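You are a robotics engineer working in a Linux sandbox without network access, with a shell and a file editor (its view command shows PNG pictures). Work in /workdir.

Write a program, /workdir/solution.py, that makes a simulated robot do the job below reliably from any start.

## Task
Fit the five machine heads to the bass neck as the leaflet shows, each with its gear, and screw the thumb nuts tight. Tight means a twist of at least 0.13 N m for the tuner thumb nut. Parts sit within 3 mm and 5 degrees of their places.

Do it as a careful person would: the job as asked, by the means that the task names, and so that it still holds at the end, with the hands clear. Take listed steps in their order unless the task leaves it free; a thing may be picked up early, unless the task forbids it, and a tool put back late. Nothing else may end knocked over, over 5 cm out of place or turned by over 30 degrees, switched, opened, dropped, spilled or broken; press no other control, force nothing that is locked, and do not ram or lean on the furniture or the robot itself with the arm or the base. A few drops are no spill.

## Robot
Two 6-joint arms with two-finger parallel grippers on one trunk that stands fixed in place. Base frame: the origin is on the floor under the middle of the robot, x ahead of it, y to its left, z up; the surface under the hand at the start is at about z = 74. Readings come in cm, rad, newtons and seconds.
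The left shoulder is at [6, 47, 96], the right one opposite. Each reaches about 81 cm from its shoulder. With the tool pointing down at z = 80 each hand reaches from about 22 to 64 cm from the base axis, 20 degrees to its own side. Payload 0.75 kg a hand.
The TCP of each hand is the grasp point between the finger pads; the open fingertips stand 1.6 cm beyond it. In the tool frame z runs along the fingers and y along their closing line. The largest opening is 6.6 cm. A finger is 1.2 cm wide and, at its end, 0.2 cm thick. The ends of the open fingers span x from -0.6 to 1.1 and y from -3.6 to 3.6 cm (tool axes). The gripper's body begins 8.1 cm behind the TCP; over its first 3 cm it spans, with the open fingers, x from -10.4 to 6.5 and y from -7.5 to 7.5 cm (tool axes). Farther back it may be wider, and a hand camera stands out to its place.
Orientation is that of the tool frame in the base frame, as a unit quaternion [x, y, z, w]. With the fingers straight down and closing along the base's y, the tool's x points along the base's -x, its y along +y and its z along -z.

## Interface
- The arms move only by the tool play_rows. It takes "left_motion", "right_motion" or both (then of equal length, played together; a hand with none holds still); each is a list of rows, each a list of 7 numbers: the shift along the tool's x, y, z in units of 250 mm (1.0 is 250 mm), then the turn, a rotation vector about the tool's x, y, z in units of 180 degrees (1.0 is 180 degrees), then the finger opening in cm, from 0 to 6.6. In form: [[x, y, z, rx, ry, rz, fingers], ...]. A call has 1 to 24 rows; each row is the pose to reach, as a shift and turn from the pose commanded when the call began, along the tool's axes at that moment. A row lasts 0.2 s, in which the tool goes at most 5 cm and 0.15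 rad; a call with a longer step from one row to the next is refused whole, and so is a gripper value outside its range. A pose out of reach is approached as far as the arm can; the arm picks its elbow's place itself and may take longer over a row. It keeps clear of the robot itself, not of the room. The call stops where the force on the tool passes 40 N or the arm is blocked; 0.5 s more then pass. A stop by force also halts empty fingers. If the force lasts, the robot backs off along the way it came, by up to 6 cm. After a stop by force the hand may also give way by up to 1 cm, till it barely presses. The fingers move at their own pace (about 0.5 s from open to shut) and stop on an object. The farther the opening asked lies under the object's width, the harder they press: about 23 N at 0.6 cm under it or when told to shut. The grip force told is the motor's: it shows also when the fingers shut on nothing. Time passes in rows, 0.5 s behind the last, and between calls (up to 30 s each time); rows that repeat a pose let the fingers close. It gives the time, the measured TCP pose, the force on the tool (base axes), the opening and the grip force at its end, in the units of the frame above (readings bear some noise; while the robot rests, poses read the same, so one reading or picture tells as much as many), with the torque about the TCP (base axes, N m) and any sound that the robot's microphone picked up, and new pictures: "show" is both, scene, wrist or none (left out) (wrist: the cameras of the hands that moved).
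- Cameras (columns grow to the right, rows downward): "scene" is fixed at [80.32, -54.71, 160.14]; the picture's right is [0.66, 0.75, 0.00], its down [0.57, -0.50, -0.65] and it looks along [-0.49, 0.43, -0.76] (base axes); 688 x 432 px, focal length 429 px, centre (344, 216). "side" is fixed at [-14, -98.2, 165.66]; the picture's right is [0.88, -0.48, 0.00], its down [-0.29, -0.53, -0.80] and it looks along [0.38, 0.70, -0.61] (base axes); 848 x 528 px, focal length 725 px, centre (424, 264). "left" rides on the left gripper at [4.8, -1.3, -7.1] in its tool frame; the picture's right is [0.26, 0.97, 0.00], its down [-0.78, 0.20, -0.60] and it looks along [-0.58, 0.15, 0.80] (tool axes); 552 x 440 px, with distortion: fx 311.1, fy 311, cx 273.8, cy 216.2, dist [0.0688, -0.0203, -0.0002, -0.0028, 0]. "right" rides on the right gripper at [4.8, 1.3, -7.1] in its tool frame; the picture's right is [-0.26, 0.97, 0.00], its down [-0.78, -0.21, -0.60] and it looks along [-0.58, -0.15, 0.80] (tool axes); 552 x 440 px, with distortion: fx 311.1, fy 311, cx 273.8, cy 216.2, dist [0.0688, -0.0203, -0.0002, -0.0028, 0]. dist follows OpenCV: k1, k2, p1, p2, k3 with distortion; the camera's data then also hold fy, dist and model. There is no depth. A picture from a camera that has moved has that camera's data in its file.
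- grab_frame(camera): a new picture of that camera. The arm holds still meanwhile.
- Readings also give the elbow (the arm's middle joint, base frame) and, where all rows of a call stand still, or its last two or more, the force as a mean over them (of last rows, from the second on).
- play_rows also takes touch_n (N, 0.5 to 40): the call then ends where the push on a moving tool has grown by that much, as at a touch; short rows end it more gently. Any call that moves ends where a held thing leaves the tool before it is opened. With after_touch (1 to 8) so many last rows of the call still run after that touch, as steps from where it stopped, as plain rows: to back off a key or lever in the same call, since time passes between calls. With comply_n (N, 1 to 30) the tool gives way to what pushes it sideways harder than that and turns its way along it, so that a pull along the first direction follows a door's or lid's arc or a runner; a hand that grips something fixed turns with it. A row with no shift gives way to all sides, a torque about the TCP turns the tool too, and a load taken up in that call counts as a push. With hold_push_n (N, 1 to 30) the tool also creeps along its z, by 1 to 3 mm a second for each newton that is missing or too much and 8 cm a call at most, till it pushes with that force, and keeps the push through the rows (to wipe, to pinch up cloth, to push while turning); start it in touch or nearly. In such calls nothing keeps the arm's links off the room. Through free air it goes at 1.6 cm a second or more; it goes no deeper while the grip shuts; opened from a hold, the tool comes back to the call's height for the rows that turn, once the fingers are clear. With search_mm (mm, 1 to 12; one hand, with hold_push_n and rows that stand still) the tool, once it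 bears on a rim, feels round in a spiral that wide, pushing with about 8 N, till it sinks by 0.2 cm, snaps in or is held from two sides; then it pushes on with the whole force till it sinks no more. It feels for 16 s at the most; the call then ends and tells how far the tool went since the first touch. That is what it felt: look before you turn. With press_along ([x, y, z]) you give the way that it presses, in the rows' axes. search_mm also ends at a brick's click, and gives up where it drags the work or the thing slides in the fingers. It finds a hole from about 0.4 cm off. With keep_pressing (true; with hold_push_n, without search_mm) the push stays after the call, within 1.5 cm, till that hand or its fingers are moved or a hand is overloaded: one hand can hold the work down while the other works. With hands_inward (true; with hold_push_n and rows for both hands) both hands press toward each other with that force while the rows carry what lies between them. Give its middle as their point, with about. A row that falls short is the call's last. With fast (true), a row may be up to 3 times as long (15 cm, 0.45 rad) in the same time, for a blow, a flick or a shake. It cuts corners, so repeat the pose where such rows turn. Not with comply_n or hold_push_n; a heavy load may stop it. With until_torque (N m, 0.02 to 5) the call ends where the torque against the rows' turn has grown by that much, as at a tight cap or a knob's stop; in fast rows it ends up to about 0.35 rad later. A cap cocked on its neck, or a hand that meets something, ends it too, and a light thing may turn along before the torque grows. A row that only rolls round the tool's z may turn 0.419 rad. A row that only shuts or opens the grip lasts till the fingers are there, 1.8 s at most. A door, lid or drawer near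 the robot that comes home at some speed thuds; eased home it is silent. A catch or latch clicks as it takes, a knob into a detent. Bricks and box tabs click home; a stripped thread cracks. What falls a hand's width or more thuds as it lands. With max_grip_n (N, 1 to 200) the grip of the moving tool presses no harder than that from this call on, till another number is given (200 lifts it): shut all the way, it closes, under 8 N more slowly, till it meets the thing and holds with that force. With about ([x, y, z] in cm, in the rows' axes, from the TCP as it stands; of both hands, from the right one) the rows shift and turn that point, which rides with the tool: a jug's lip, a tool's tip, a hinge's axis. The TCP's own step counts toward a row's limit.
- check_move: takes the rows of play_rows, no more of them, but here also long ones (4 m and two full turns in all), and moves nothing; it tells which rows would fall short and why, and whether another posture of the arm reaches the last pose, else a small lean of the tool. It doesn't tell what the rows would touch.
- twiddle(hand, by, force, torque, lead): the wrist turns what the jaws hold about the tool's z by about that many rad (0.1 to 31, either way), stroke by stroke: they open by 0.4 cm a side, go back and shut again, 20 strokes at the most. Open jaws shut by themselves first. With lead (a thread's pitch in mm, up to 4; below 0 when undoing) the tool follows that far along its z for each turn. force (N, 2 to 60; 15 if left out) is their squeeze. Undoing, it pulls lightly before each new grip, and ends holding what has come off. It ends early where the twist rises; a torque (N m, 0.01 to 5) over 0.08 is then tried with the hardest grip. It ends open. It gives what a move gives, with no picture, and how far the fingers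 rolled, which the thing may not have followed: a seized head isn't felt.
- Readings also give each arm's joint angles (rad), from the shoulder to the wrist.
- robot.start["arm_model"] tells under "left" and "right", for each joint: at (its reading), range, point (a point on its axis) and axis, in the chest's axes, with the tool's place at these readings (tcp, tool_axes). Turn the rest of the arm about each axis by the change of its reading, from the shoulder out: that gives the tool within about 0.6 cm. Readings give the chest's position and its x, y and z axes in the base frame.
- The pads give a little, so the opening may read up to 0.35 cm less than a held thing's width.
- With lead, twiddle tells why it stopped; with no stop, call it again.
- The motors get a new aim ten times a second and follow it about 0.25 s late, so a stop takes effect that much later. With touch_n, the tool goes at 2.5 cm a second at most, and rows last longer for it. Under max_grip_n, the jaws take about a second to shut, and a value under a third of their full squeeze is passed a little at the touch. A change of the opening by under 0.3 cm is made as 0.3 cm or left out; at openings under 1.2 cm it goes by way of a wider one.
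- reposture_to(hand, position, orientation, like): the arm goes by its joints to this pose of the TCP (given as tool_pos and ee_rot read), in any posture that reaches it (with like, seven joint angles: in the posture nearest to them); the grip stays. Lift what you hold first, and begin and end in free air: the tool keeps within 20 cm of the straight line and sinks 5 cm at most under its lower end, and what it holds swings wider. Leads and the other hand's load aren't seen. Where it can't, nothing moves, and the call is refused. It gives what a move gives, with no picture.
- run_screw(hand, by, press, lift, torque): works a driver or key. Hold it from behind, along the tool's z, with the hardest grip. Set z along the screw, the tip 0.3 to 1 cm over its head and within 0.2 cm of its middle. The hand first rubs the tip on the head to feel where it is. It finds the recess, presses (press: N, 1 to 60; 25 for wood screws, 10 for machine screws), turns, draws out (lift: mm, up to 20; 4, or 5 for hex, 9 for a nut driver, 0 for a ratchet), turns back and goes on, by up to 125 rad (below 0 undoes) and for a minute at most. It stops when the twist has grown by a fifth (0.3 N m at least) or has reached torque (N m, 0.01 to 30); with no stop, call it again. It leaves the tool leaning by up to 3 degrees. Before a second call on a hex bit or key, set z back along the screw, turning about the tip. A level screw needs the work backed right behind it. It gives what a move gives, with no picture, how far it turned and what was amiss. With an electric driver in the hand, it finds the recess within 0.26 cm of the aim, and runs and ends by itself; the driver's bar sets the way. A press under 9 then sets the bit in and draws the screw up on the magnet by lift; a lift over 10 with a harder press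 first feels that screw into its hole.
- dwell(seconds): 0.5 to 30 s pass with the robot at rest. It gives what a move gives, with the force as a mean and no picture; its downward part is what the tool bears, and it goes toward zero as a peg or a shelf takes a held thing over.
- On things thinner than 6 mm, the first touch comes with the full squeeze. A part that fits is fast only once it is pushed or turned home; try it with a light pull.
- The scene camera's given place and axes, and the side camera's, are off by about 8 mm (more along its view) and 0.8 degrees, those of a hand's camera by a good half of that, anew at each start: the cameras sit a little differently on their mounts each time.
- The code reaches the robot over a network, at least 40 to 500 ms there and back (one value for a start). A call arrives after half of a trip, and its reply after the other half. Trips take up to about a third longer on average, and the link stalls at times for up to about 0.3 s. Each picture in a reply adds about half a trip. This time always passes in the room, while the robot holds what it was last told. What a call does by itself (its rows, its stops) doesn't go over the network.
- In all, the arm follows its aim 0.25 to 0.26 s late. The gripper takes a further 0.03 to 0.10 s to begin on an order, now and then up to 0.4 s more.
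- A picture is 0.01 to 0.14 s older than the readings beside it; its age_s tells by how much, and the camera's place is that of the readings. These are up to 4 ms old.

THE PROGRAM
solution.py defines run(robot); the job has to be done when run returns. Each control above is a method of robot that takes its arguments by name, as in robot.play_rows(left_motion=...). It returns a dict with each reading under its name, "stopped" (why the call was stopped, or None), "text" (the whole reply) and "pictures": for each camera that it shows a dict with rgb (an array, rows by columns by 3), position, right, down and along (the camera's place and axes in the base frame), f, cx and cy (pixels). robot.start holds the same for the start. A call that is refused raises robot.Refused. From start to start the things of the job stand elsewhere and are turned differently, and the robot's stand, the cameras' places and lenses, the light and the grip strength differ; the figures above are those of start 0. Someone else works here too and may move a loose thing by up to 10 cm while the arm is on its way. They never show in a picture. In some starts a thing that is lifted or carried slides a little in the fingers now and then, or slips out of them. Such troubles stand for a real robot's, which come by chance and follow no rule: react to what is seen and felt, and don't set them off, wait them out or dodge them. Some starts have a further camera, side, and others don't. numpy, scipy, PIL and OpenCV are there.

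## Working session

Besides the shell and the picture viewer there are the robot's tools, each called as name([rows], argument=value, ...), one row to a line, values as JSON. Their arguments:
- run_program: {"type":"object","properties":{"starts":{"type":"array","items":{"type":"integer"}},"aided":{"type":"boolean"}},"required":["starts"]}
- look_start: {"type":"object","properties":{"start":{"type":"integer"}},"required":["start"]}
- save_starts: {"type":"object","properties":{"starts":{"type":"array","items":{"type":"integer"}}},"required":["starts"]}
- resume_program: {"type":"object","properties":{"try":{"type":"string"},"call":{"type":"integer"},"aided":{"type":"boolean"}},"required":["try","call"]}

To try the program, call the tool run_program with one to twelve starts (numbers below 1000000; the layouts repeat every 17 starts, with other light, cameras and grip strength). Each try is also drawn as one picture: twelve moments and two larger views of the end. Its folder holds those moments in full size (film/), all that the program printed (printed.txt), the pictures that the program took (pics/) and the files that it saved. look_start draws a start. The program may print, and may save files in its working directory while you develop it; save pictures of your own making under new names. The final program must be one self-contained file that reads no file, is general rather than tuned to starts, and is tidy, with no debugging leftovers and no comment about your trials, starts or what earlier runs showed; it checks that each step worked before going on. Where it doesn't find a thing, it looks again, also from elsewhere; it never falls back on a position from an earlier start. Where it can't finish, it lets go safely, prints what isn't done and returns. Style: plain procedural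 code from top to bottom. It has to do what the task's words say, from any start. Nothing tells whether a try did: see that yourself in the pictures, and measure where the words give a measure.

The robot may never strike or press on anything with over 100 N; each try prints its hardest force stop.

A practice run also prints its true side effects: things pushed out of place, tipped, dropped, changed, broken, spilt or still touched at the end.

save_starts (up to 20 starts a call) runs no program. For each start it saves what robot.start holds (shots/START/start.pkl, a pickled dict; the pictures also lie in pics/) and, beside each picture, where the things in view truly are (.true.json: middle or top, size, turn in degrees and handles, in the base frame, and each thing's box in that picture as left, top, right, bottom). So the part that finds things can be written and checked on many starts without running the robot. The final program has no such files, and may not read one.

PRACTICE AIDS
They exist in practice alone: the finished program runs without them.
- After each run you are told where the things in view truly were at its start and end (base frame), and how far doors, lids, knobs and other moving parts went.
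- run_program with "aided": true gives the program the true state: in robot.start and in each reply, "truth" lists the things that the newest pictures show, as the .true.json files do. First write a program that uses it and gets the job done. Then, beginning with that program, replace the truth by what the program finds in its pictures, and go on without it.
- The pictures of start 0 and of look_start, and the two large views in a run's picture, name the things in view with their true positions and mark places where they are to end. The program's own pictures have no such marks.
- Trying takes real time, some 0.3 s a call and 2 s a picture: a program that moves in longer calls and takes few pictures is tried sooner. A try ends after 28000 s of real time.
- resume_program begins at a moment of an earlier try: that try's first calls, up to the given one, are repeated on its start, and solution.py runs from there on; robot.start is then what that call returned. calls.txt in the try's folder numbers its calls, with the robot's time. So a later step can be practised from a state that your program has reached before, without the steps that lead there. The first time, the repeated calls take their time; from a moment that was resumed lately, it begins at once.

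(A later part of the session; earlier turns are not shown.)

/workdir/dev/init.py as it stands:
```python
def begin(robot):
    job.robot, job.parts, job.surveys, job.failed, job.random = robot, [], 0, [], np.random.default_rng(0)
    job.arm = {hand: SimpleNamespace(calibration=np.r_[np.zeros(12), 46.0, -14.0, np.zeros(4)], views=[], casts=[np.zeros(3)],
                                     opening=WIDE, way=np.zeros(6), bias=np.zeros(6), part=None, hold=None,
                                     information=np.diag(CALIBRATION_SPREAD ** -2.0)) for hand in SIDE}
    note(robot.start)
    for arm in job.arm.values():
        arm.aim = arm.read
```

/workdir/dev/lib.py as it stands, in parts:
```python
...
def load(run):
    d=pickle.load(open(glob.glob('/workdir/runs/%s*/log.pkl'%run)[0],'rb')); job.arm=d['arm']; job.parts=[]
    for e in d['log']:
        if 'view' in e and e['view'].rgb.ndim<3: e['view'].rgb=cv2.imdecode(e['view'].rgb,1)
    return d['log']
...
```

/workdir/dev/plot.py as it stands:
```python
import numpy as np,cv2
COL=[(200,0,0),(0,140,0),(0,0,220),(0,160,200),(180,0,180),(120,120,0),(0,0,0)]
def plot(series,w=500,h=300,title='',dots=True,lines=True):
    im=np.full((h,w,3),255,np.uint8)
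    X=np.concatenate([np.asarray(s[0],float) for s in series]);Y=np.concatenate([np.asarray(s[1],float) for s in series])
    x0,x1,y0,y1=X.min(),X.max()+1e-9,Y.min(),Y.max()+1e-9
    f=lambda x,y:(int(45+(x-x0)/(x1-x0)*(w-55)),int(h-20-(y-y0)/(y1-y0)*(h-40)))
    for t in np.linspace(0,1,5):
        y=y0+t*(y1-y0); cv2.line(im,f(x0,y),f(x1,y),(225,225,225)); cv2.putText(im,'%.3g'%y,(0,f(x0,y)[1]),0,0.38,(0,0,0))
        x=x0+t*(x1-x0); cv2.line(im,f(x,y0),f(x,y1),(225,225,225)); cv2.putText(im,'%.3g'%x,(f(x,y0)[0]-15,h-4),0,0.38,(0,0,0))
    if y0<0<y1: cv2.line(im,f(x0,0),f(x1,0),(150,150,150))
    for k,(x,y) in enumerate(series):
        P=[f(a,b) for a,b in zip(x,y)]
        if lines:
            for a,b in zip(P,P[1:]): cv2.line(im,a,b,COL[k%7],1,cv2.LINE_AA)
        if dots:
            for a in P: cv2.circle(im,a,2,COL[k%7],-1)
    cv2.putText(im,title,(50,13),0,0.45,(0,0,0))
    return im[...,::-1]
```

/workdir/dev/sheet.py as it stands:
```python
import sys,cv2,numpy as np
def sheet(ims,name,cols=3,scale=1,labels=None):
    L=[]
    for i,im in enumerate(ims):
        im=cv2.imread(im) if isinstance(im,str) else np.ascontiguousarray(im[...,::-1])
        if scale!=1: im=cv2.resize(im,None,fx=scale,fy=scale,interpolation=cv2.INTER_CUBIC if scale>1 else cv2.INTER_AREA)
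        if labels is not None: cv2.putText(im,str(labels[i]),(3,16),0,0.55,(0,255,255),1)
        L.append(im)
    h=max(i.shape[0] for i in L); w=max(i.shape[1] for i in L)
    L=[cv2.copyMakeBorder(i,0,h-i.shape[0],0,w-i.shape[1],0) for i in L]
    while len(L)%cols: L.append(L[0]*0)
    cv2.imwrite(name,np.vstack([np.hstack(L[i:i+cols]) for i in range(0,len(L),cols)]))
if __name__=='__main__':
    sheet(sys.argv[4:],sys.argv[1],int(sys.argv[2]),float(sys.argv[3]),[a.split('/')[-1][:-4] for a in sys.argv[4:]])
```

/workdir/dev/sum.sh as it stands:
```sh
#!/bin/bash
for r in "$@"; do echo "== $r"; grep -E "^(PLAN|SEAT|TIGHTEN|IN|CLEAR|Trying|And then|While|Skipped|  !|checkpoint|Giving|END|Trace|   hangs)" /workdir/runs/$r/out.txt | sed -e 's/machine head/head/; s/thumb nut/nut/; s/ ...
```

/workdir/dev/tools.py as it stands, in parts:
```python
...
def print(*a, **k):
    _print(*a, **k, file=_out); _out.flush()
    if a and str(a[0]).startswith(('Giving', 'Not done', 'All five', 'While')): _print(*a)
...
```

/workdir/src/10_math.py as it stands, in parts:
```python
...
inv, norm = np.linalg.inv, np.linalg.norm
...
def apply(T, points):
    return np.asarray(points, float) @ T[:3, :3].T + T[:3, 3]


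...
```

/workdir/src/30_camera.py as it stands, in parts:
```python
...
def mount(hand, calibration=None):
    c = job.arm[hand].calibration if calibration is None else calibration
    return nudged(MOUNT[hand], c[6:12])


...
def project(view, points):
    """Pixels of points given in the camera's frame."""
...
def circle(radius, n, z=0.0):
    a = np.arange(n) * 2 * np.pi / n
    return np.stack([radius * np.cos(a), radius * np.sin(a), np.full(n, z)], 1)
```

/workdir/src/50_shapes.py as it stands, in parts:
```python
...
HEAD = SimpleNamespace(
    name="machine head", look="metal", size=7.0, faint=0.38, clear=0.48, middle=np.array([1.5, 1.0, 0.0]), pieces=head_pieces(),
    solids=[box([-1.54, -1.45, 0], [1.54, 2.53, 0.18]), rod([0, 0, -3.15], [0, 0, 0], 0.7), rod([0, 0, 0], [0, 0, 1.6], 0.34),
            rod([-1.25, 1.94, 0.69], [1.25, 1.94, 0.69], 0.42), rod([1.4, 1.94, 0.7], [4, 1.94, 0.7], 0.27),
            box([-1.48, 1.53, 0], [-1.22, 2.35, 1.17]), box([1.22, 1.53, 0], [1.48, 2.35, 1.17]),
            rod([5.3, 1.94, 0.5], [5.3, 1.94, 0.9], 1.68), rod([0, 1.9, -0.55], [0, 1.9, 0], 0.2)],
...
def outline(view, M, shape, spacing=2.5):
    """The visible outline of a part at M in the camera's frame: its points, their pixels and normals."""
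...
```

run_program(starts=[13,16,0,5])

```text
start 13: the program ran to its end; ended at 3593 s after 1448 calls; force stops 0; side effects: none; picture: runs/044_start13/film.png
truly, at the start (base frame, cm): machine head middle [58.4, 49.4, 75.5], turned -7.0 degrees; tuner gear middle [36.9, -6.0, 76.4], turned -90.0 degrees; machine head middle [44.8, 42.6, 76.3], turned 160.0 degrees; tuner gear middle [36.9, -11.6, 76.4], turned -90.0 degrees; machine head middle [52.2, 28.9, 77.6], turned 94.0 degrees; tuner gear middle [36.9, -17.2, 76.4], turned -90.0 degrees; machine head middle [43.8, 54.3, 75.2], turned 22.0 degrees; tuner gear middle [36.9, -22.8, 76.4], turned -90.0 degrees; machine head middle [34.4, 27.8, 76.5], turned 58.0 degrees; tuner gear middle [36.9, -28.4, 76.4], turned -90.0 degrees; tuner thumb nut middle [56.0, -7.9, 75.8], turned 78.0 degrees; tuner thumb nut middle [31.6, 2.8, 75.8], turned -145.0 degrees; tuner thumb nut middle [27.3, -19.5, 75.8], turned -148.0 degrees; tuner thumb nut middle [53.8, -0.9, 75.8], turned 148.0 degrees; tuner thumb nut middle [27.9, -28.9, 75.8], turned -15.0 degrees; bass neck middle [46.8, -15.9, 77.9], turned -90.0 degrees
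truly, at the end (base frame, cm): machine head middle [42.4, 12.0, 78.4], turned -93.0 degrees; tuner gear middle [49.3, 14.9, 79.7], turned -115.0 degrees; machine head middle [42.4, 6.1, 78.4], turned -90.0 degrees; tuner gear middle [45.2, 18.7, 79.7], turned 50.0 degrees; machine head middle [52.0, 15.8, 78.4], turned 87.0 degrees; tuner gear middle [49.2, 9.1, 79.7], turned -160.0 degrees; machine head middle [42.4, 17.8, 78.4], turned -93.0 degrees; tuner gear middle [45.1, 7.2, 79.7], turned -139.0 degrees; machine head middle [52.0, 10.1, 78.4], turned 88.0 degrees; tuner gear middle [45.1, 13.0, 79.7], turned 9.0 degrees; tuner thumb nut middle [45.1, 7.1, 80.6], turned 135.0 degrees; tuner thumb nut middle [49.3, 9.1, 80.6], turned 66.0 degrees; tuner thumb nut middle [45.2, 12.9, 80.6], turned -70.0 degrees; tuner thumb nut middle [49.3, 14.9, 80.6], turned -45.0 degrees; tuner thumb nut middle [45.2, 18.7, 80.6], turned -138.0 degrees; bass neck middle [46.9, -15.9, 77.9], turned -90.0 degrees
All five machine heads are on, each with its gear and a tight thumb nut.

start 16: the program ran to its end; ended at 3120 s after 1417 calls; force stops 0; side effects: none; picture: runs/044_start16/film.png
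truly, at the start (base frame, cm): machine head middle [51.1, 47.6, 75.8], turned 66.0 degrees; tuner gear middle [36.9, -11.0, 76.4], turned -90.0 degrees; machine head middle [49.3, 33.4, 77.6], turned 91.0 degrees; tuner gear middle [36.9, -16.6, 76.4], turned -90.0 degrees; machine head middle [58.6, 20.1, 75.8], turned 30.0 degrees; tuner gear middle [36.9, -22.2, 76.4], turned -90.0 degrees; machine head middle [30.8, 46.1, 75.8], turned 56.0 degrees; tuner gear middle [36.9, -27.8, 76.4], turned -90.0 degrees; machine head middle [24.4, 29.3, 75.8], turned 138.0 degrees; tuner gear middle [36.9, -33.4, 76.4], turned -90.0 degrees; tuner thumb nut middle [40.7, -5.1, 75.8], turned 100.0 degrees; tuner thumb nut middle [34.8, 0.0, 75.8], turned 30.0 degrees; tuner thumb nut middle [26.4, -13.2, 75.8], turned -74.0 degrees; tuner thumb nut middle [28.2, -18.0, 75.8], turned -58.0 degrees; tuner thumb nut middle [32.9, -31.4, 75.8], turned 73.0 degrees; neck work board middle [43.1, -7.5, 76.3], turned -90.0 degrees
truly, at the end (base frame, cm): machine head middle [42.3, 6.9, 78.4], turned -91.0 degrees; tuner gear middle [49.2, 9.8, 79.7], turned -121.0 degrees; machine head middle [51.9, 10.7, 78.4], turned 87.0 degrees; tuner gear middle [49.2, 4.0, 79.7], turned 36.0 degrees; machine head middle [42.3, 1.1, 78.4], turned -93.0 degrees; tuner gear middle [45.1, 2.1, 79.7], turned 157.0 degrees; machine head middle [42.3, 12.8, 78.4], turned -93.0 degrees; tuner gear middle [45.0, 7.9, 79.7], turned 55.0 degrees; machine head middle [51.9, 5.0, 78.4], turned 87.0 degrees; tuner gear middle [45.0, 13.6, 79.7], turned -143.0 degrees; tuner thumb nut middle [49.2, 9.8, 80.6], turned 87.0 degrees; tuner thumb nut middle [49.2, 4.0, 80.6], turned -67.0 degrees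; tuner thumb nut middle [45.0, 2.0, 80.6], turned -131.0 degrees; tuner thumb nut middle [45.0, 7.9, 80.6], turned 3.0 degrees; tuner thumb nut middle [45.1, 13.7, 80.6], turned -178.0 degrees; bass neck middle [46.8, -21.0, 77.9], turned -90.0 degrees
All five machine heads are on, each with its gear and a tight thumb nut.

start 0: the program ran to its end; ended at 2888 s after 1318 calls; force stops 0; side effects: none; picture: runs/044_start0/film.png
truly, at the start (base frame, cm): machine head middle [43.2, 39.9, 75.2], turned 135.0 degrees; tuner gear middle [36.9, -21.0, 76.4], turned -90.0 degrees; machine head middle [50.1, 26.8, 76.5], turned 110.0 degrees; tuner gear middle [36.9, -26.6, 76.4], turned -90.0 degrees; machine head middle [34.9, 2.4, 76.5], turned -120.0 degrees; tuner gear middle [36.9, -32.2, 76.4], turned -90.0 degrees; machine head middle [34.3, 33.2, 75.6], turned -36.0 degrees; tuner gear middle [36.9, -37.8, 76.4], turned -90.0 degrees; machine head middle [37.0, 16.7, 76.5], turned 176.0 degrees; tuner gear middle [36.9, -43.4, 76.4], turned -90.0 degrees; tuner thumb nut middle [36.4, -9.4, 75.8], turned -165.0 degrees; tuner thumb nut middle [53.8, -21.8, 75.8], turned 47.0 degrees; tuner thumb nut middle [29.3, -8.7, 75.8], turned 109.0 degrees; tuner thumb nut middle [43.0, -35.1, 75.8], turned -118.0 degrees; tuner thumb nut middle [43.1, -48.1, 75.8], turned -50.0 degrees; neck work board middle [43.1, -17.5, 76.3], turned -90.0 degrees
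truly, at the end (base frame, cm): machine head middle [42.5, 2.9, 78.4], turned -94.0 degrees; tuner gear middle [45.2, 3.8, 79.7], turned -121.0 degrees; machine head middle [42.4, -8.7, 78.4], turned -93.0 degrees; tuner gear middle [49.3, -0.1, 79.7], turned 54.0 degrees; machine head middle [52.1, 0.8, 78.4], turned 87.0 degrees; tuner gear middle [49.3, -5.9, 79.7], turned 105.0 degrees; machine head middle [42.4, -3.0, 78.4], turned -93.0 degrees; tuner gear middle [45.2, -7.9, 79.7], turned -30.0 degrees; machine head middle [52.1, -5.0, 78.4], turned 87.0 degrees; tuner gear middle [45.2, -2.0, 79.7], turned 168.0 degrees; tuner thumb nut middle [49.3, -0.1, 80.6], turned 174.0 degrees; tuner thumb nut middle [45.2, -7.9, 80.6], turned 46.0 degrees; tuner thumb nut middle [49.3, -5.9, 80.6], turned 36.0 degrees; tuner thumb nut middle [45.2, -2.1, 80.6], turned -97.0 degrees; tuner thumb nut middle [45.2, 3.8, 80.6], turned 48.0 degrees; bass neck middle [46.9, -30.9, 77.9], turned -90.0 degrees
All five machine heads are on, each with its gear and a tight thumb nut.

start 5: the program ran to its end; ended at 3224 s after 1489 calls; force stops 0; side effects: none; picture: runs/044_start5/film.png
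truly, at the start (base frame, cm): machine head middle [50.9, 43.9, 75.1], turned -163.0 degrees; tuner gear middle [31.9, -16.0, 76.4], turned -90.0 degrees; machine head middle [36.8, 23.4, 76.5], turned -111.0 degrees; tuner gear middle [31.9, -21.6, 76.4], turned -90.0 degrees; machine head middle [48.3, 23.0, 77.8], turned 135.0 degrees; tuner gear middle [31.9, -27.2, 76.4], turned -90.0 degrees; machine head middle [33.2, 47.3, 75.2], turned 74.0 degrees; tuner gear middle [31.9, -32.8, 76.4], turned -90.0 degrees; machine head middle [22.3, 6.4, 75.8], turned -121.0 degrees; tuner gear middle [31.9, -38.4, 76.4], turned -90.0 degrees; tuner thumb nut middle [27.0, -5.8, 75.8], turned 24.0 degrees; tuner thumb nut middle [36.9, -22.9, 75.8], turned -174.0 degrees; tuner thumb nut middle [47.4, -12.4, 75.8], turned -123.0 degrees; tuner thumb nut middle [26.4, -14.4, 75.8], turned 69.0 degrees; tuner thumb nut middle [28.0, -40.3, 75.8], turned -95.0 degrees; neck work board middle [38.1, -12.5, 76.3], turned -90.0 degrees
truly, at the end (base frame, cm): machine head middle [37.4, 2.0, 78.4], turned -93.0 degrees; tuner gear middle [44.3, 4.9, 79.7], turned 36.0 degrees; machine head middle [37.4, -3.8, 78.4], turned -93.0 degrees; tuner gear middle [44.3, -0.9, 79.7], turned 6.0 degrees; machine head middle [47.0, 0.0, 78.4], turned 87.0 degrees; tuner gear middle [40.2, -2.8, 79.7], turned -24.0 degrees; machine head middle [37.4, 7.9, 78.4], turned -93.0 degrees; tuner gear middle [40.2, 2.9, 79.7], turned 20.0 degrees; machine head middle [47.1, 5.8, 78.4], turned 87.0 degrees; tuner gear middle [40.2, 8.8, 79.7], turned 106.0 degrees; tuner thumb nut middle [44.3, -0.9, 80.6], turned -41.0 degrees; tuner thumb nut middle [40.2, 2.9, 80.6], turned -138.0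 degrees; tuner thumb nut middle [44.3, 4.9, 80.6], turned -179.0 degrees; tuner thumb nut middle [40.2, 8.7, 80.6], turned -171.0 degrees; bass neck middle [41.9, -25.9, 77.9], turned -90.0 degrees; neck work board middle [38.1, -12.5, 76.3], turned -90.0 degrees
All five machine heads are on, each with its gear and a tight thumb nut.
```

```bash
cd /workdir; dev/sum.sh 044_start13 044_start16 044_start0 044_start5 | grep -vE "^SEAT (gear|head)|^PLAN.*gear|checkpoint" | cut -c1-120 | grep -vE "^PLAN" ; cat dev/t_firm.py
```

```text
== 044_start13
CLEAR? [-11.5 5.3 75.8] 5.970562680368552e-08 5.970562680368552e-08
IN head after 0 [ 0.06 -0.04 2.71]
IN head after 3 [0.01 0.09 2.49]
IN head after 1 [-0.04 0.02 2.73]
IN head after 3 [-0.03 0.13 2.72]
Trying again: no head lies where one was seen
Trying again: the head has slipped in the fingers
IN head after 2 [-0.02 -0.1 2.69]
Trying again: no gear lies where one was seen
IN gear after 0 [-0.02 0.12 0.13]
IN gear after 0 [0.08 0.01 0.09]
Trying again: no gear lies where one was seen
Skipped a view: the left hand's camera can't get a view
IN gear after 0 [ 0.01 -0.03 -0.03]
Trying again: no gear lies where one was seen
IN gear after 0 [-0.04 0.03 -0.32]
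Skipped a view: the left hand's camera can't get a view
Skipped a view: the left hand's camera can't get a view
IN gear after 0 [ 0.02 -0.02 0.13]
 hangs? down 0.82 up 0.82 by 0.97
 hangs? down 0.84 up 0.83 by 1.11
 hangs? down 0.83 up 0.83 by 0.91
IN nut after 2 [ 0.03 -0. -0.11]
SEAT nut 0 [0.09 0.09 0.65] [-0.9 -0.3 -0.4] q 0.66
TIGHTEN 721 t1635 0 left lean 0 half 0.79 cost 0.00
SEAT nut 0 [0.12 0.11 0.36] [-1.3 3.8 0.3] q 0.73
SEAT nut 0 [ 0.01 -0.04 0.01] [ 1. -1.3 -0.2] q 0.78
 hangs? down 0.77 up 0.69 by 0.80
 hangs? down 0.80 up 0.75 by 0.89
IN nut after 1 [ 0.02 0.05 -0.01]
SEAT nut 1 [0.03 0.11 0.64] [ 0.1 -1.9 0.4] q 0.66
TIGHTEN 872 t2030 1 left lean -10 half 0.79 cost 0.02
SEAT nut 1 [ 0.07 -0.02 0.05] [ 0.3 -1.7 -0.1] q 0.76
 hangs? down 0.83 up 0.77 by 0.81
IN nut after 0 [ 0.11 0.04 -0.11]
SEAT nut 2 [ 0.25 -0.09 0.37] [-0.1 0.5 0. ] q 0.74
TIGHTEN 1040 t2478 2 left lean 0 half 0.79 cost 0.00
SEAT nut 2 [ 0.13 -0.05 -0.02] [-0.8 -0. -0.3] q 0.77
 hangs? down 0.78 up 0.28 by 0.77
 hangs? down 0.71 up 0.48 by 0.76
 hangs? down 0.76 up 0.30 by 1.01
 hangs? down 0.73 up 0.40 by 0.76
IN nut after 3 [-0.13 -0.18 0.02]
SEAT nut 3 [ 0.08 -0.22 0.71] [ 1.9 1.1 -0.3] q 0.70
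TIGHTEN 1192 t2883 3 left lean 0 half 0.79 cost 0.00
SEAT nut 3 [ 0.2 -0.06 -0.01] [-0.1 0.6 0.1] q 0.68
 hangs? down 0.82 up 0.80 by 0.65
IN nut after 0 [ 0.13 -0.05 0.01]
SEAT nut 4 [ 0.22 -0.1 0.41] [-0.4 -2.2 -0.4] q 0.64
TIGHTEN 1357 t3321 4 left lean 0 half 0.79 cost 0.00
SEAT nut 4 [ 0.26 -0.1 -0.01] [ 0.2 -2. -0.1] q 0.68
END 1448 3592.8 cpu 155.030005378
== 044_start16
CLEAR? [-2.2 2.4 75.9] 6.123394556412088e-08 6.123394556412088e-08
CLEAR? [-8.2 7.5 75.8] 6.014212484140024e-08 6.014212484140024e-08
Trying again: the fingers missed the head
IN head after 0 [ 0.05 -0.04 2.7 ]
IN head after 0 [ 0.01 -0.09 2.69]
IN head after 1 [-0.02 0.05 2.75]
IN head after 1 [-0.11 0.11 2.67]
Trying again: the head sits too crooked in the fingers
IN head after 6 [-0.12 0.27 2.52]
Trying again: the head doesn't sit right
IN head after 0 [-0.1 0.06 2.72]
IN gear after 0 [-0.06 -0.05 0.06]
IN gear after 0 [ 0.05 0.2 -0.03]
IN gear after 0 [-0.01 -0.23 -0.06]
IN gear after 0 [ 0.03 -0.12 0.03]
IN gear after 0 [ 0.09 0.03 -0.02]
IN gear after 0 [-0.03 -0. -0.08]
 hangs? down 0.96 up 0.95 by 0.89
IN nut after 0 [ 0.02 -0.08 -0.14]
SEAT nut 0 [0.08 0.18 0.58] [-0.2 0.9 0.2] q 0.66
TIGHTEN 730 t1418 0 left lean -10 half 0.79 cost 0.02
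SEAT nut 0 [-0.03 -0.06 -0.05] [ 0. -0.1 0.2] q 0.80
 hangs? down 0.71 up 0.69 by 0.85
IN nut after 0 [ 0.09 -0.14 -0.18]
SEAT nut 1 [-0.07 0.09 0.65] [ 1.1 -0.1 0.7] q 0.60
TIGHTEN 864 t1751 1 left lean -20 half 0.79 cost 0.07
SEAT nut 1 [-0.03 -0.08 0.07] [-0.5 0.8 -0.1] q 0.74
Trying again: no nut lies where one was seen
 hangs? down 0.66 up 0.11 by 0.89
IN nut after 0 [ 0.05 -0.03 -0.04]
SEAT nut 2 [ 0.27 -0.08 0.35] [ 0.5 -1.3 0.2] q 0.78
TIGHTEN 1010 t2112 2 left lean -20 half 0.79 cost 0.06
SEAT nut 2 [ 0.25 -0.07 -0.01] [-0.8 -0.1 0.5] q 0.79
 hangs? down 0.53 up 0.40 by 0.82
IN nut after 0 [ 0.12 -0.05 -0.18]
SEAT nut 3 [ 0.16 -0.02 0.36] [ 1.4 3.6 -0.6] q 0.70
TIGHTEN 1152 t2456 3 left lean 0 half 0.79 cost 0.00
SEAT nut 3 [-0.02 -0.19 0.35] [-1.2 -3.5 0. ] q 0.56
SEAT nut 3 [ 0.16 -0.05 -0.05] [-1.7 -3. 0.4] q 0.76
 hangs? down 0.83 up 0.73 by 1.01
IN nut after 0 [ 0.04 -0.06 -0.05]
SEAT nut 4 [ 0.12 -0.12 0.32] [-0.3 1.1 -0.3] q 0.64
TIGHTEN 1321 t2866 4 left lean 0 half 0.79 cost 0.00
SEAT nut 4 [ 0.11 -0.06 -0.06] [ 0.3 2. -0.2] q 0.70
END 1417 3120.4 cpu 128.567386494
== 044_start0
CLEAR? [-6.7 8.1 75.8] 5.970212875738845e-08 0.0152157620275849
IN head after 1 [ 0.02 -0.13 2.76]
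IN head after 0 [ 0.07 -0.07 2.47]
IN head after 2 [-0.13 0.12 2.45]
Trying again: the head sits too crooked in the fingers
IN head after 1 [-0.06 0.09 2.45]
Trying again: the head sits too crooked in the fingers
IN head after 1 [-0. 0.08 2.53]
IN gear after 0 [ 0.03 -0.02 -0.11]
IN gear after 0 [-0.07 0.02 0.11]
IN gear after 0 [0.06 0.06 0.07]
IN gear after 0 [-0.02 -0.07 0.04]
IN gear after 0 [ 0.07 -0.16 -0.29]
 hangs? down 0.63 up 0.12 by 0.92
IN nut after 0 [ 0. -0.06 -0.06]
SEAT nut 0 [-0.06 -0.01 0.35] [ 0.2 -0. 0. ] q 0.71
TIGHTEN 640 t1218 0 left lean -35 half 0.79 cost 0.18
SEAT nut 0 [-0.07 -0.05 -0.04] [-0.1 -0.3 -0.2] q 0.77
 hangs? down 0.51 up 0.32 by 1.13
IN nut after 0 [ 0.05 0.1 -0.07]
SEAT nut 1 [ 0.02 -0.02 0.41] [-0.1 -0.7 0.4] q 0.80
TIGHTEN 778 t1561 1 right lean -20 half 0.79 cost 0.06
SEAT nut 1 [ 0.04 -0.02 0. ] [ 0.5 -0.7 -1. ] q 0.86
 hangs? down 0.62 up 0.57 by 1.00
IN nut after 0 [ 0.08 0.02 -0.02]
SEAT nut 2 [ 0.24 -0.03 0.43] [-1.1 0.1 0.2] q 0.72
TIGHTEN 918 t1906 2 right lean 0 half 0.79 cost 0.00
SEAT nut 2 [0.24 0.02 0.03] [-0.1 -0.5 -0.2] q 0.76
 hangs? down 0.58 up 0.41 by 0.94
IN nut after 0 [ 0.06 0.06 -0.13]
SEAT nut 3 [ 0.2 -0.01 0.41] [-1. 1.4 0.2] q 0.81
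TIGHTEN 1061 t2261 3 right lean -20 half 0.79 cost 0.06
SEAT nut 3 [ 0.23 -0.05 0.03] [ 0.1 0.6 -0.7] q 0.80
 hangs? down 0.89 up 0.87 by 0.66
IN nut after 0 [ 0.08 -0.09 -0.13]
SEAT nut 4 [ 0.32 -0.1 0.35] [-0.3 0.3 0.3] q 0.78
TIGHTEN 1229 t2653 4 left lean -10 half 0.79 cost 0.02
SEAT nut 4 [ 0.32 -0.09 -0.01] [-0.6 0.3 -0.1] q 0.84
END 1318 2888.1 cpu 122.655637323
== 044_start5
CLEAR? [-11.1 6.7 75.8] 5.966399854728799e-08 5.966399854728799e-08
IN head after 0 [ 0.14 -0.05 2.61]
IN head after 1 [-0.01 0.02 2.7 ]
Trying again: the head doesn't go in
IN head after 10 [0.03 0.38 2.77]
IN head after 1 [-0.03 -0.02 2.77]
Trying again: the head sits too crooked in the fingers
IN head after 11 [-0.08 0.33 2.43]
IN gear after 0 [-0.12 -0.16 -0.19]
IN gear after 0 [ 0.03 -0.08 -0.1 ]
IN gear after 0 [-0.14 -0.21 -0.08]
IN gear after 0 [ 0.02 -0.11 -0.27]
IN gear after 0 [-0.02 -0.09 -0.08]
 hangs? down 0.72 up 0.42 by 0.99
 hangs? down 0.72 up 0.43 by 0.88
 hangs? down 0.74 up 0.40 by 1.12
IN nut after 2 [ 0.04 -0.03 -0.13]
SEAT nut 0 [-0.14 0.17 0.67] [-1.7 -1.5 -0.1] q 0.63
TIGHTEN 840 t1551 0 left lean -10 half 0.79 cost 0.02
SEAT nut 0 [-0.08 -0.11 -0.03] [ 0.5 0.1 -0.1] q 0.81
 hangs? down 0.55 up 0.50 by 0.74
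IN nut after 0 [ 0.01 0.01 -0.01]
SEAT nut 1 [ 0.09 -0.06 0.38] [-0.1 -0.3 -0.6] q 0.73
TIGHTEN 984 t1922 1 right lean -20 half 0.79 cost 0.06
SEAT nut 1 [ 0.06 -0.04 -0.01] [-0.3 0.5 -1. ] q 0.85
 hangs? down 0.93 up 0.35 by 0.96
IN nut after 0 [-0.02 0.1 -0.13]
SEAT nut 2 [ 0.21 -0.1 0.42] [-0.8 0.9 -0.1] q 0.66
TIGHTEN 1116 t2251 2 right lean 0 half 0.79 cost 0.00
SEAT nut 2 [ 0.21 -0.03 -0.01] [-0.1 0.1 0.1] q 0.76
 hangs? down 0.65 up 0.41 by 1.12
IN nut after 0 [ 0.05 0.09 -0.09]
SEAT nut 3 [0.19 0.05 0.42] [-0.7 2.1 -0.6] q 0.80
TIGHTEN 1254 t2598 3 left lean 0 half 0.79 cost 0.00
SEAT nut 3 [ 0.23 -0.01 -0. ] [-1. -2.5 0.5] q 0.74
 hangs? down 0.60 up 0.15 by 0.81
IN nut after 0 [ 0.12 -0.04 -0.1 ]
SEAT nut 4 [ 0.26 -0.06 0.38] [ 0.1 -0.6 -0.9] q 0.77
TIGHTEN 1396 t2963 4 left lean 0 half 0.79 cost 0.00
SEAT nut 4 [ 0.26 -0.02 -0.01] [ 0.5 1. -1.1] q 0.74
END 1489 3224.1 cpu 130.344646501
import re,sys
for run in sys.argv[1:]:
    L=open('/workdir/runs/%s/out.txt'%run).read().split('\n'); cur=None
    for l in L:
        if l.startswith('TIGHTEN'): print('\n'+run,l); cur=[]; n=0
        m=re.match(r'\s+stroke \d+ (\w+) a (\S+) Mz (\S+) w (\S+) g (\S+)',l)
        if m and cur is not None: cur.append((m[1],float(m[3]),float(m[4])))
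        if l.startswith('   firm'):
            if n==0:
                idle=[c[1] for c in cur if c[0]=='idle']; run_=[c for c in cur[:-6] if c[0]=='grip']
                print('  idle',idle,'run Mz %.2f..%.2f w %.2f..%.2f'%(min(c[1] for c in run_),max(c[1] for c in run_),min(c[2] for c in run_),max(c[2] for c in run_)))
            n+=1
            print('   '+'/'.join('%d'%round(100*c[1]) for c in cur[-3:])+'|'+'/'.join('%d'%round(100*c[2]-100) for c in cur[-3:])+('*' if l.split()[1]!='0' else ''),end='')
        if l.startswith('SEAT'): cur=None
```

```bash
cd /workdir && python3 dev/t_firm.py 044_start13 044_start16 044_start0 044_start5 | cut -c1-260; grep -h -E "heard|crack" runs/044_*/out.txt | head
```

```text
044_start13 TIGHTEN 721 t1635 0 left lean 0.0 half 0.79 cost 0.00
  idle [0.09, 0.12, 0.1, 0.05] run Mz 0.06..0.19 w 1.58..1.64
   13/15/13|67/67/67   12/9/13|67/67/67   17/16/8|64/64/64   6/17/12|58/58/58   12/16/14|58/58/58   19/28/33|58/58/60   39/17/37|67/66/58*   33/23/30|66/67/58*   37/22/25|66/67/58*
044_start13 TIGHTEN 872 t2030 1 left lean -10.0 half 0.79 cost 0.02
  idle [0.11, 0.06, 0.08, 0.08] run Mz 0.09..0.15 w 1.58..1.58
   8/8/14|67/67/67   12/11/10|67/67/67   9/10/11|62/62/62   11/7/10|58/58/58   9/6/8|58/58/58   10/11/15|58/58/58   23/32/19|58/60/67*   12/36/31|64/58/66*   11/37/22|66/58/66*
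044_start13 TIGHTEN 1040 t2478 2 left lean 0.0 half 0.79 cost 0.00
  idle [0.11, 0.13, 0.14, 0.08] run Mz 0.09..0.18 w 1.58..1.58
   16/12/16|67/67/67   13/11/9|67/67/67   12/11/13|66/66/66   17/17/13|64/64/64   14/8/13|58/58/58   18/18/40|58/58/58   33/27/23|64/67/58*   40/24/18|62/67/58*   18/41/17|58/60/58*
044_start13 TIGHTEN 1192 t2883 3 left lean 0.0 half 0.79 cost 0.00
  idle [0.08, 0.14, 0.09, 0.06] run Mz 0.06..0.16 w 1.58..1.67
   13/9/16|67/67/67   11/19/5|67/67/67   8/7/6|66/66/66   15/10/17|60/58/58   15/14/10|58/58/58   8/17/24|58/58/58   33/46/34|58/60/67*   3/39/32|66/60/67*   15/38/34|66/58/67*
044_start13 TIGHTEN 1357 t3321 4 left lean 0.0 half 0.79 cost 0.00
  idle [0.15, 0.07, 0.09, 0.09] run Mz 0.08..0.20 w 1.58..1.58
   18/5/10|67/67/67   14/14/16|67/67/67   17/14/15|66/66/66   14/16/17|64/64/64   15/17/19|58/58/58   18/22/40|58/58/58   27/22/24|66/67/58*   38/21/24|64/67/58*   37/21/24|64/67/58*
044_start16 TIGHTEN 730 t1418 0 left lean -10.0 half 0.79 cost 0.02
  idle [0.05, 0.11, 0.1, 0.09] run Mz 0.07..0.16 w 1.59..1.67
   5/12/16|70/70/70   7/13/15|67/67/67   11/17/10|62/62/62   8/14/31|59/59/59   26/17/15|65/67/59*   35/17/20|62/70/59*   30/20/18|62/70/59*
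044_start16 TIGHTEN 864 t1751 1 left lean -20.0 half 0.79 cost 0.07
  idle [0.12, 0.06, 0.09, 0.1] run Mz 0.09..0.18 w 1.59..1.59
   11/9/13|70/70/70   9/10/12|67/67/67   9/11/14|67/65/65   6/13/13|62/62/62   7/10/12|59/59/59   8/10/16|59/59/59   24/32/26|59/62/70*   8/26/20|62/62/70*   9/34/23|62/62/67*
044_start16 TIGHTEN 1010 t2112 2 left lean -20.0 half 0.79 cost 0.06
  idle [0.09, 0.08, 0.12, 0.08] run Mz 0.10..0.17 w 1.59..1.62
   8/2/13|70/70/70   10/11/11|67/67/67   9/9/5|65/65/65   7/10/10|59/59/59   7/5/11|59/59/59   16/20/35|59/59/62   23/9/38|67/62/59*   24/4/40|67/62/59*   27/13/34|65/65/59*
044_start16 TIGHTEN 1152 t2456 3 left lean 0.0 half 0.79 cost 0.00
  idle [0.1, 0.1, 0.1, 0.06] run Mz 0.07..0.16 w 1.59..1.59
   12/10/12|70/70/70   11/15/13|70/70/70   9/12/13|67/67/67   8/11/14|65/65/65   11/12/8|62/62/62   9/10/30|59/59/59   33/25/10|62/70/62*   36/30/5|59/70/62*   36/31/12|59/70/59*
044_start16 TIGHTEN 1321 t2866 4 left lean 0.0 half 0.79 cost 0.00
  idle [0.11, 0.13, 0.09, 0.07] run Mz 0.08..0.16 w 1.65..1.70
   14/12/15|59/59/59   12/16/11|59/59/59   5/10/12|59/59/59   9/11/11|59/59/59   16/12/7|59/59/59   11/11/13|59/59/59   17/29/34|59/59/59   32/14/39|67/65/59*   32/15/41|67/65/59*   30/12/36|67/65/59*
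044_start0 TIGHTEN 640 t1218 0 left lean -35.0 half 0.79 cost 0.18
  idle [0.08, 0.05, 0.08, 0.08] run Mz -0.01..0.15 w 1.59..1.60
   9/6/13|69/69/69   6/5/8|69/69/69   8/10/17|66/66/66   10/-2/8|60/60/60   12/8/7|60/60/60   8/10/25|60/59/59   29/12/13|63/68/60*   24/8/9|62/68/60*   27/11/9|62/69/60*
044_start0 TIGHTEN 778 t1561 1 right lean -20.0 half 0.79 cost 0.06
  idle [0.1, 0.08, 0.11, 0.13] run Mz 0.13..0.19 w 1.60..1.60
   7/15/12|69/69/69   5/18/13|69/69/69   11/15/12|66/66/66   10/12/12|60/60/60   13/13/16|60/60/60   14/22/32|60/60/60   24/14/33|69/66/60*   27/14/37|68/66/60*   27/13/32|68/68/60*
044_start0 TIGHTEN 918 t1906 2 right lean 0.0 half 0.79 cost 0.00
  idle [0.15, 0.15, 0.15, 0.11] run Mz 0.13..0.19 w 1.59..1.69
   15/19/18|69/69/69   15/17/14|69/69/69   19/15/19|68/68/68   18/17/14|66/66/66   13/18/18|60/60/60   21/20/19|60/60/60   22/26/41|60/60/60   27/18/36|69/66/60*   29/15/30|68/68/60*   32/18/28|68/68/60*
044_start0 TIGHTEN 1061 t2261 3 right lean -20.0 half 0.79 cost 0.06
  idle [0.12, 0.1, 0.1, 0.14] run Mz 0.12..0.18 w 1.60..1.60
   11/14/14|69/69/69   14/12/13|69/69/69   13/12/12|68/68/68   14/15/15|63/63/63   9/13/13|60/60/60   11/22/30|60/60/60   24/17/25|65/69/59*   28/12/26|66/69/60*   27/20/22|66/69/60*
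044_start0 TIGHTEN 1229 t2653 4 left lean -10.0 half 0.79 cost 0.02
  idle [0.11, 0.06, 0.04, 0.11] run Mz 0.07..0.12 w 1.60..1.60
   9/10/10|69/69/69   12/9/10|69/69/69   12/10/9|68/68/68   10/8/9|63/63/63   10/6/11|60/60/60   14/23/29|60/60/60   19/4/26|68/63/62*   21/10/26|68/66/60*   21/12/26|69/66/60*
044_start5 TIGHTEN 840 t1551 0 left lean -10.0 half 0.79 cost 0.02
  idle [0.07, 0.08, 0.08, 0.11] run Mz 0.06..0.18 w 1.60..1.64
   9/11/8|68/68/68   16/11/11|68/68/68   11/10/13|66/66/66   12/6/15|64/64/64   10/13/14|60/60/60   17/29/29|60/60/60   31/16/36|66/66/60*   39/19/33|66/66/60*   24/18/29|64/66/60*
044_start5 TIGHTEN 984 t1922 1 right lean -20.0 half 0.79 cost 0.06
  idle [0.16, 0.1, 0.1, 0.14] run Mz 0.08..0.18 w 1.60..1.66
   10/9/12|68/68/68   6/11/11|68/68/68   9/11/12|66/66/66   10/13/11|60/60/60   11/9/13|60/60/60   18/33/34|58/60/64*   26/9/40|68/60/64*   26/4/33|68/60/64*
044_start5 TIGHTEN 1116 t2251 2 right lean 0.0 half 0.79 cost 0.00
  idle [0.1, 0.11, 0.09, 0.1] run Mz 0.09..0.16 w 1.60..1.60
   12/15/8|68/68/68   13/11/12|68/68/68   16/14/13|66/66/66   10/11/12|64/64/64   9/9/10|60/60/60   18/25/37|60/60/60   38/21/27|66/68/60*   38/23/24|64/68/60*   38/21/22|64/68/60*
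044_start5 TIGHTEN 1254 t2598 3 left lean 0.0 half 0.79 cost 0.00
  idle [0.13, 0.09, 0.11, 0.16] run Mz 0.12..0.19 w 1.58..1.60
   9/14/16|68/68/68   12/16/18|68/68/68   16/13/14|68/68/68   9/18/17|64/64/64   16/15/17|62/62/62   11/14/31|60/60/60   41/32/20|60/68/64*   26/33/21|60/68/64*   31/35/20|60/68/66*
044_start5 TIGHTEN 1396 t2963 4 left lean 0.0 half 0.79 cost 0.00
  idle [0.13, 0.14, 0.17, 0.11] run Mz 0.09..0.23 w 1.60..1.68
   17/12/11|68/68/68   18/19/13|68/68/68   19/20/20|66/66/66   17/18/12|62/62/62   13/13/13|60/60/60   10/15/21|60/60/60   20/29/35|60/60/66*   30/17/39|68/60/64*   34/14/41|68/60/64*
```

```bash
cd /workdir && awk '/^PLAN/{p=0} /^PLAN.*machine head (2|4)/{p=1} p' runs/044_start5/out.txt | grep -vE "lower 3\.[345]0|lift|last look" | sed -e 's/ at \[.*//; s/  */ /g' | cut -c1-110 | head -150
```

```text
PLAN 183 t382 machine head 2 left plate -28.0 [ 1.4 35.2 77.6] tilt 58.0 [ 1.9 9.6 79.6] 0.44 q 0.89
190 t393 l at part
191 t394 l shut
 hold n 165 share 0.86 like 0.81 w 3.02 [-0.03 0.03 -0.06] [-0.4 -0.5 -1.1]
 hold n 167 share 0.64 like 0.69 w 3.02 [ 0.01 -0.02 0.06] [-4.8 0.3 -0.3]
 hold n 164 share 0.64 like 0.69 w 3.02 [ 0.02 -0.06 0.08] [-5.3 0.4 -0. ]
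 holes []
200 t411 l lower 2.90 got [ 0.06 -0.21 3.3 ]
201 t412 l lower 3.00 got [ 0.06 -0.22 3.3 ]
 hold n 165 share 0.64 like 0.69 w 3.02 [ 0. -0.01 0.07] [-3.8 0.4 -0.4]
 holes [[-0.0, 0.03, 0.0]]
204 t417 l lower 3.70 got [-0.01 0.18 3.58]
205 t418 l lower 3.60 got [-0.04 0.05 3.49]
207 t420 l lower 3.10 got [ 0.04 -0.06 3.31]
208 t422 l lower 3.01 got [ 0.05 -0.06 3.3 ]
 hold n 164 share 0.64 like 0.69 w 3.02 [ 0.01 -0.05 0.08] [-4.8 0.4 -0.2]
 holes [[0.01, 0.04, 0.0]]
211 t426 l lower 3.70 got [-0.15 -0.03 3.83]
212 t427 l lower 3.60 got [ 0.01 -0.12 3.64]
214 t429 l lower 3.10 got [0.05 0.01 3.26]
215 t431 l lower 2.96 got [ 0.06 -0.03 3.26]
 hold n 164 share 0.65 like 0.68 w 3.02 [ 0. -0.03 0.06] [-5.6 -0.1 -0.4]
 holes []
219 t436 l lower 3.66 got [0.08 0.2 3.6 ]
220 t438 l lower 3.56 got [-0.06 0.15 3.34]
221 t439 l lower 3.46 got [0.07 0.01 3.35]
222 t440 l lower 3.06 got [ 0.16 -0.01 3.28]
223 t441 l lower 2.98 got [ 0.15 -0.02 3.28]
 hold n 166 share 0.62 like 0.68 w 3.02 [ 0.02 -0.06 0.08] [-5.8 0.1 0. ]
 holes [[-0.01, 0.03, 0.0]]
226 t446 l lower 3.68 got [ 0.08 -0.1 3.76]
227 t447 l lower 3.58 got [ 0.02 -0.24 3.78]
228 t448 l lower 3.48 got [-0.1 0.03 3.3 ]
229 t449 l lower 3.08 got [-0.09 -0.05 3.31]
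230 t450 l lower 3.01 got [-0.06 -0.06 3.31]
 hold n 163 share 0.65 like 0.68 w 3.02 [ 0. -0.04 0.07] [-5.5 0. -0.3]
 holes []
233 t455 l lower 3.71 got [-0.12 -0.06 3.8 ]
234 t456 l lower 3.61 got [0.09 0.01 3.61]
235 t457 l lower 3.11 got [ 0.11 -0.09 3.29]
236 t458 l lower 2.99 got [ 0.12 -0.11 3.28]
 hold n 162 share 0.63 like 0.68 w 3.02 [ 0.01 -0.04 0.07] [-5.7 0. -0.2]
 holes []
239 t462 l lower 3.68 got [ 0.02 -0.01 3.72]
240 t464 l lower 3.08 got [0.03 0.05 3.24]
241 t465 l lower 2.94 got [0.05 0.02 3.24]
 hold n 163 share 0.64 like 0.68 w 3.02 [ 0.01 -0.05 0.07] [-5.7 0.1 -0. ]
 holes []
244 t469 l lower 3.64 got [0.11 0.24 3.42]
245 t470 l lower 3.54 got [-0.01 0.09 3.43]
246 t472 l lower 3.44 got [-0.18 0.01 3.5 ]
247 t473 l lower 3.04 got [ 0.04 -0.11 3.41]
248 t474 l lower 3.11 got [ 0.03 -0.1 3.3 ]
249 t475 l lower 3.00 got [ 0.01 -0.15 3.31]
 hold n 165 share 0.63 like 0.68 w 3.02 [ 0.01 -0.05 0.07] [-5.8 0.1 -0. ]
 holes [[0.01, 0.06, 0.0]]
252 t480 l lower 3.71 got [ 0.12 -0.18 3.92]
253 t481 l lower 3.61 got [0. 0.13 3.41]
254 t482 l lower 3.51 got [-0.18 0.13 3.41]
255 t483 l lower 3.11 got [ 0.05 -0.07 3.31]
256 t484 l lower 3.01 got [ 0.1 -0.14 3.32]
 hold n 165 share 0.63 like 0.68 w 3.02 [ 0.02 -0.07 0.08] [-6. 0.2 0.2]
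 holes [[-0.01, 0.05, 0.0]]
259 t489 l lower 3.72 got [ 0.28 -0.22 4.13]
260 t490 l lower 3.62 got [ 0.02 -0.02 3.64]
261 t492 l lower 3.12 got [-0.1 -0.16 3.31]
262 t493 l lower 3.01 got [-0.08 -0.17 3.32]
 hold n 165 share 0.64 like 0.68 w 3.02 [ 0.01 -0.05 0.07] [-5.7 0.1 -0.1]
 holes [[0.0, 0.04, 0.0]]
265 t497 l lower 3.72 got [-0.17 0.09 3.59]
266 t498 l lower 3.62 got [ 0.05 -0. 3.65]
267 t500 l lower 3.12 got [ 0.15 -0.16 3.42]
268 t501 l lower 3.12 got [ 0.17 -0.12 3.31]
269 t502 l lower 3.01 got [ 0.12 -0.22 3.32]
 hold n 165 share 0.62 like 0.67 w 3.02 [ 0.02 -0.06 0.08] [-5.9 0.2 0.1]
 holes [[0.01, 0.04, 0.0]]
272 t507 l lower 3.72 got [ 0.08 -0.32 4.15]
273 t508 l lower 3.62 got [-0.01 -0. 3.49]
274 t509 l lower 3.52 got [-0.11 0.09 3.2 ]
275 t510 l lower 3.12 got [-0.08 0.07 3.2 ]
276 t511 l lower 2.90 got [-0.08 0.07 3.2 ]
Trying again: the machine head doesn't go in
281 t524 l lower 0.00 got [0.01 0.02 0.12]
PLAN 289 t538 machine head 2 left plate -20.0 [-13.5 16.6 77.6] tilt 57.0 [ 1.9 9.6 79.6] 0.38 q 0.83
297 t554 l at part
298 t555 l shut
 hold n 160 share 0.82 like 0.83 w 3.02 [ 0. -0.01 0. ] [-0.1 -0.3 0.2]
 hold n 162 share 0.62 like 0.75 w 3.02 [ 0.02 -0.08 0.11] [-5.3 0.1 0.4]
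 hold n 165 share 0.59 like 0.75 w 3.02 [ 0.03 -0.09 0.11] [-5.7 0.1 0.5]
 holes []
308 t575 l lower 2.90 got [ 0.11 -0.01 3.34]
309 t576 l lower 3.04 got [ 0.12 -0.02 3.34]
 hold n 165 share 0.62 like 0.76 w 3.02 [ 0.03 -0.08 0.1 ] [-5.7 0.2 0.7]
 holes []
312 t581 l lower 3.74 got [-0.01 0.08 3.48]
313 t582 l lower 3.64 got [-0.03 0.07 3.52]
314 t583 l lower 3.54 got [ 0.1 -0.11 3.7 ]
315 t584 l lower 3.14 got [ 0.07 -0. 3.32]
316 t586 l lower 3.02 got [ 0.07 -0.01 3.32]
 hold n 165 share 0.60 like 0.76 w 3.02 [ 0.03 -0.08 0.1 ] [-5.8 0.1 0.6]
 holes []
319 t590 l lower 3.72 got [ 0.06 -0.06 4.12]
320 t591 l lower 3.62 got [-0.06 -0.01 3.57]
321 t592 l lower 3.12 got [0.03 0.02 3.28]
322 t594 l lower 2.98 got [0.03 0.02 3.28]
 hold n 163 share 0.61 like 0.76 w 3.02 [ 0.02 -0.07 0.1 ] [-6. -0. 0.5]
 holes []
325 t598 l lower 3.68 got [0.24 0.06 3.56]
326 t599 l lower 3.58 got [0.06 0.06 3.59]
327 t600 l lower 3.08 got [-0.08 0.06 3.3 ]
328 t601 l lower 3.00 got [-0.01 -0.07 3.34]
 hold n 163 share 0.66 like 0.76 w 3.02 [ 0.02 -0.06 0.09] [-6. -0.1 0.4]
 holes []
331 t606 l lower 3.74 got [-0.07 -0.07 3.86]
332 t607 l lower 3.64 got [-0.04 0.03 3.66]
333 t608 l lower 3.14 got [0.04 0.05 3.25]
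334 t609 l lower 2.95 got [0.05 0.04 3.25]
 hold n 164 share 0.63 like 0.76 w 3.02 [ 0.03 -0.06 0.09] [-5.8 0. 0.5]
 holes []
338 t615 l lower 3.65 got [-0.06 -0.04 3.63]
339 t616 l lower 3.05 got [-0.08 -0.1 3.31]
340 t618 l lower 3.01 got [-0.02 -0.13 3.33]
 hold n 164 share 0.63 like 0.76 w 3.02 [ 0.02 -0.05 0.09] [-5.4 -0. 0.4]
 holes []
344 t623 l lower 3.73 got [-0.23 0.2 3.41]
345 t624 l lower 3.63 got [0.04 0.11 3.42]
346 t626 l lower 3.53 got [ 0.11 -0.03 3.69]
347 t627 l lower 3.13 got [-0.23 -0.27 3.33]
348 t628 l lower 3.03 got [-0.23 -0.26 3.32]
 hold n 164 share 0.64 like 0.76 w 3.02 [ 0.02 -0.07 0.1 ] [-6. -0. 0.4]
 holes [[-0.01, 0.03, 0.0]]
351 t633 l lower 3.72 got [-0.24 -0.13 3.95]
352 t634 l lower 3.62 got [-0.12 0.06 3.61]
353 t635 l lower 3.52 got [ 0.02 -0.11 3.36]
354 t636 l lower 3.12 got [ 0.22 -0.21 3.31]
355 t637 l lower 3.01 got [ 0.2 -0.17 3.3 ]
 hold n 162 share 0.64 like 0.76 w 3.02 [ 0.02 -0.06 0.09] [-6.1 -0. 0.5]
 holes []
358 t642 l lower 3.70 got [0.12 0.04 3.84]
359 t643 l lower 3.60 got [0.08 0.06 3.74]
361 t645 l lower 3.10 got [ 0.18 -0.08 3.29]
362 t646 l lower 2.99 got [ 0.2 -0.09 3.29]
 hold n 163 share 0.64 like 0.76 w 3.02 [ 0.02 -0.07 0.1 ] [-6.1 0. 0.5]
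 holes []
365 t650 l lower 3.69 got [-0.14 -0.24 3.57]
366 t651 l lower 3.59 got [-0.06 -0.04 3.54]
367 t653 l lower 3.09 got [ 0.02 -0.06 3.3 ]
368 t654 l lower 3.00 got [ 0.15 -0.17 3.31]
 hold n 164 share 0.64 like 0.76 w 3.02 [ 0.03 -0.07 0.1 ] [-5.9 0.1 0.5]
 holes []
```

```bash
cd /workdir && cat > dev/t_hold.py <<'EOF'
exec(open('/workdir/dev/lib.py').read())
L=load(sys.argv[1]); ns=[int(a) for a in sys.argv[2].split(',')]; ims=[];lab=[]
for e in L:
    if e['tag']=='hold' and e['n'] in ns:
        v=e['view']; c=project(v,apply(inv(mount(v.hand))@e['first'],[0,0,-1.2])).astype(int); s=5; r=62
        im=cv2.resize(v.rgb[c[1]-r:c[1]+r,c[0]-r:c[0]+r],None,fx=s,fy=s,interpolation=cv2.INTER_CUBIC)
        for T,col in ((e['first'],(255,0,255)),(e['held'],(0,255,0))):
            for p in outline(v,inv(mount(v.hand))@T,HEAD,3)[1]: cv2.circle(im,tuple(((p-c+r+0.5)*s-0.5).astype(int).tolist()),1,col,-1)
        ims.append(im); lab.append(str(e['n']))
sheet(ims,'v/a.png',3,labels=lab)
EOF
python3 - <<'EOF'
exec(open('/workdir/dev/lib.py').read())
L=load('044_start5'); print([e['n'] for e in L if e['tag']=='hold' and 180<e['n']<330])
EOF
python3 dev/t_hold.py 044_start5 193,196,198,203,300,303
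```

```text
[193, 195, 197, 203, 210, 218, 225, 232, 238, 243, 251, 258, 264, 271, 300, 303, 305, 311, 318, 324]
```

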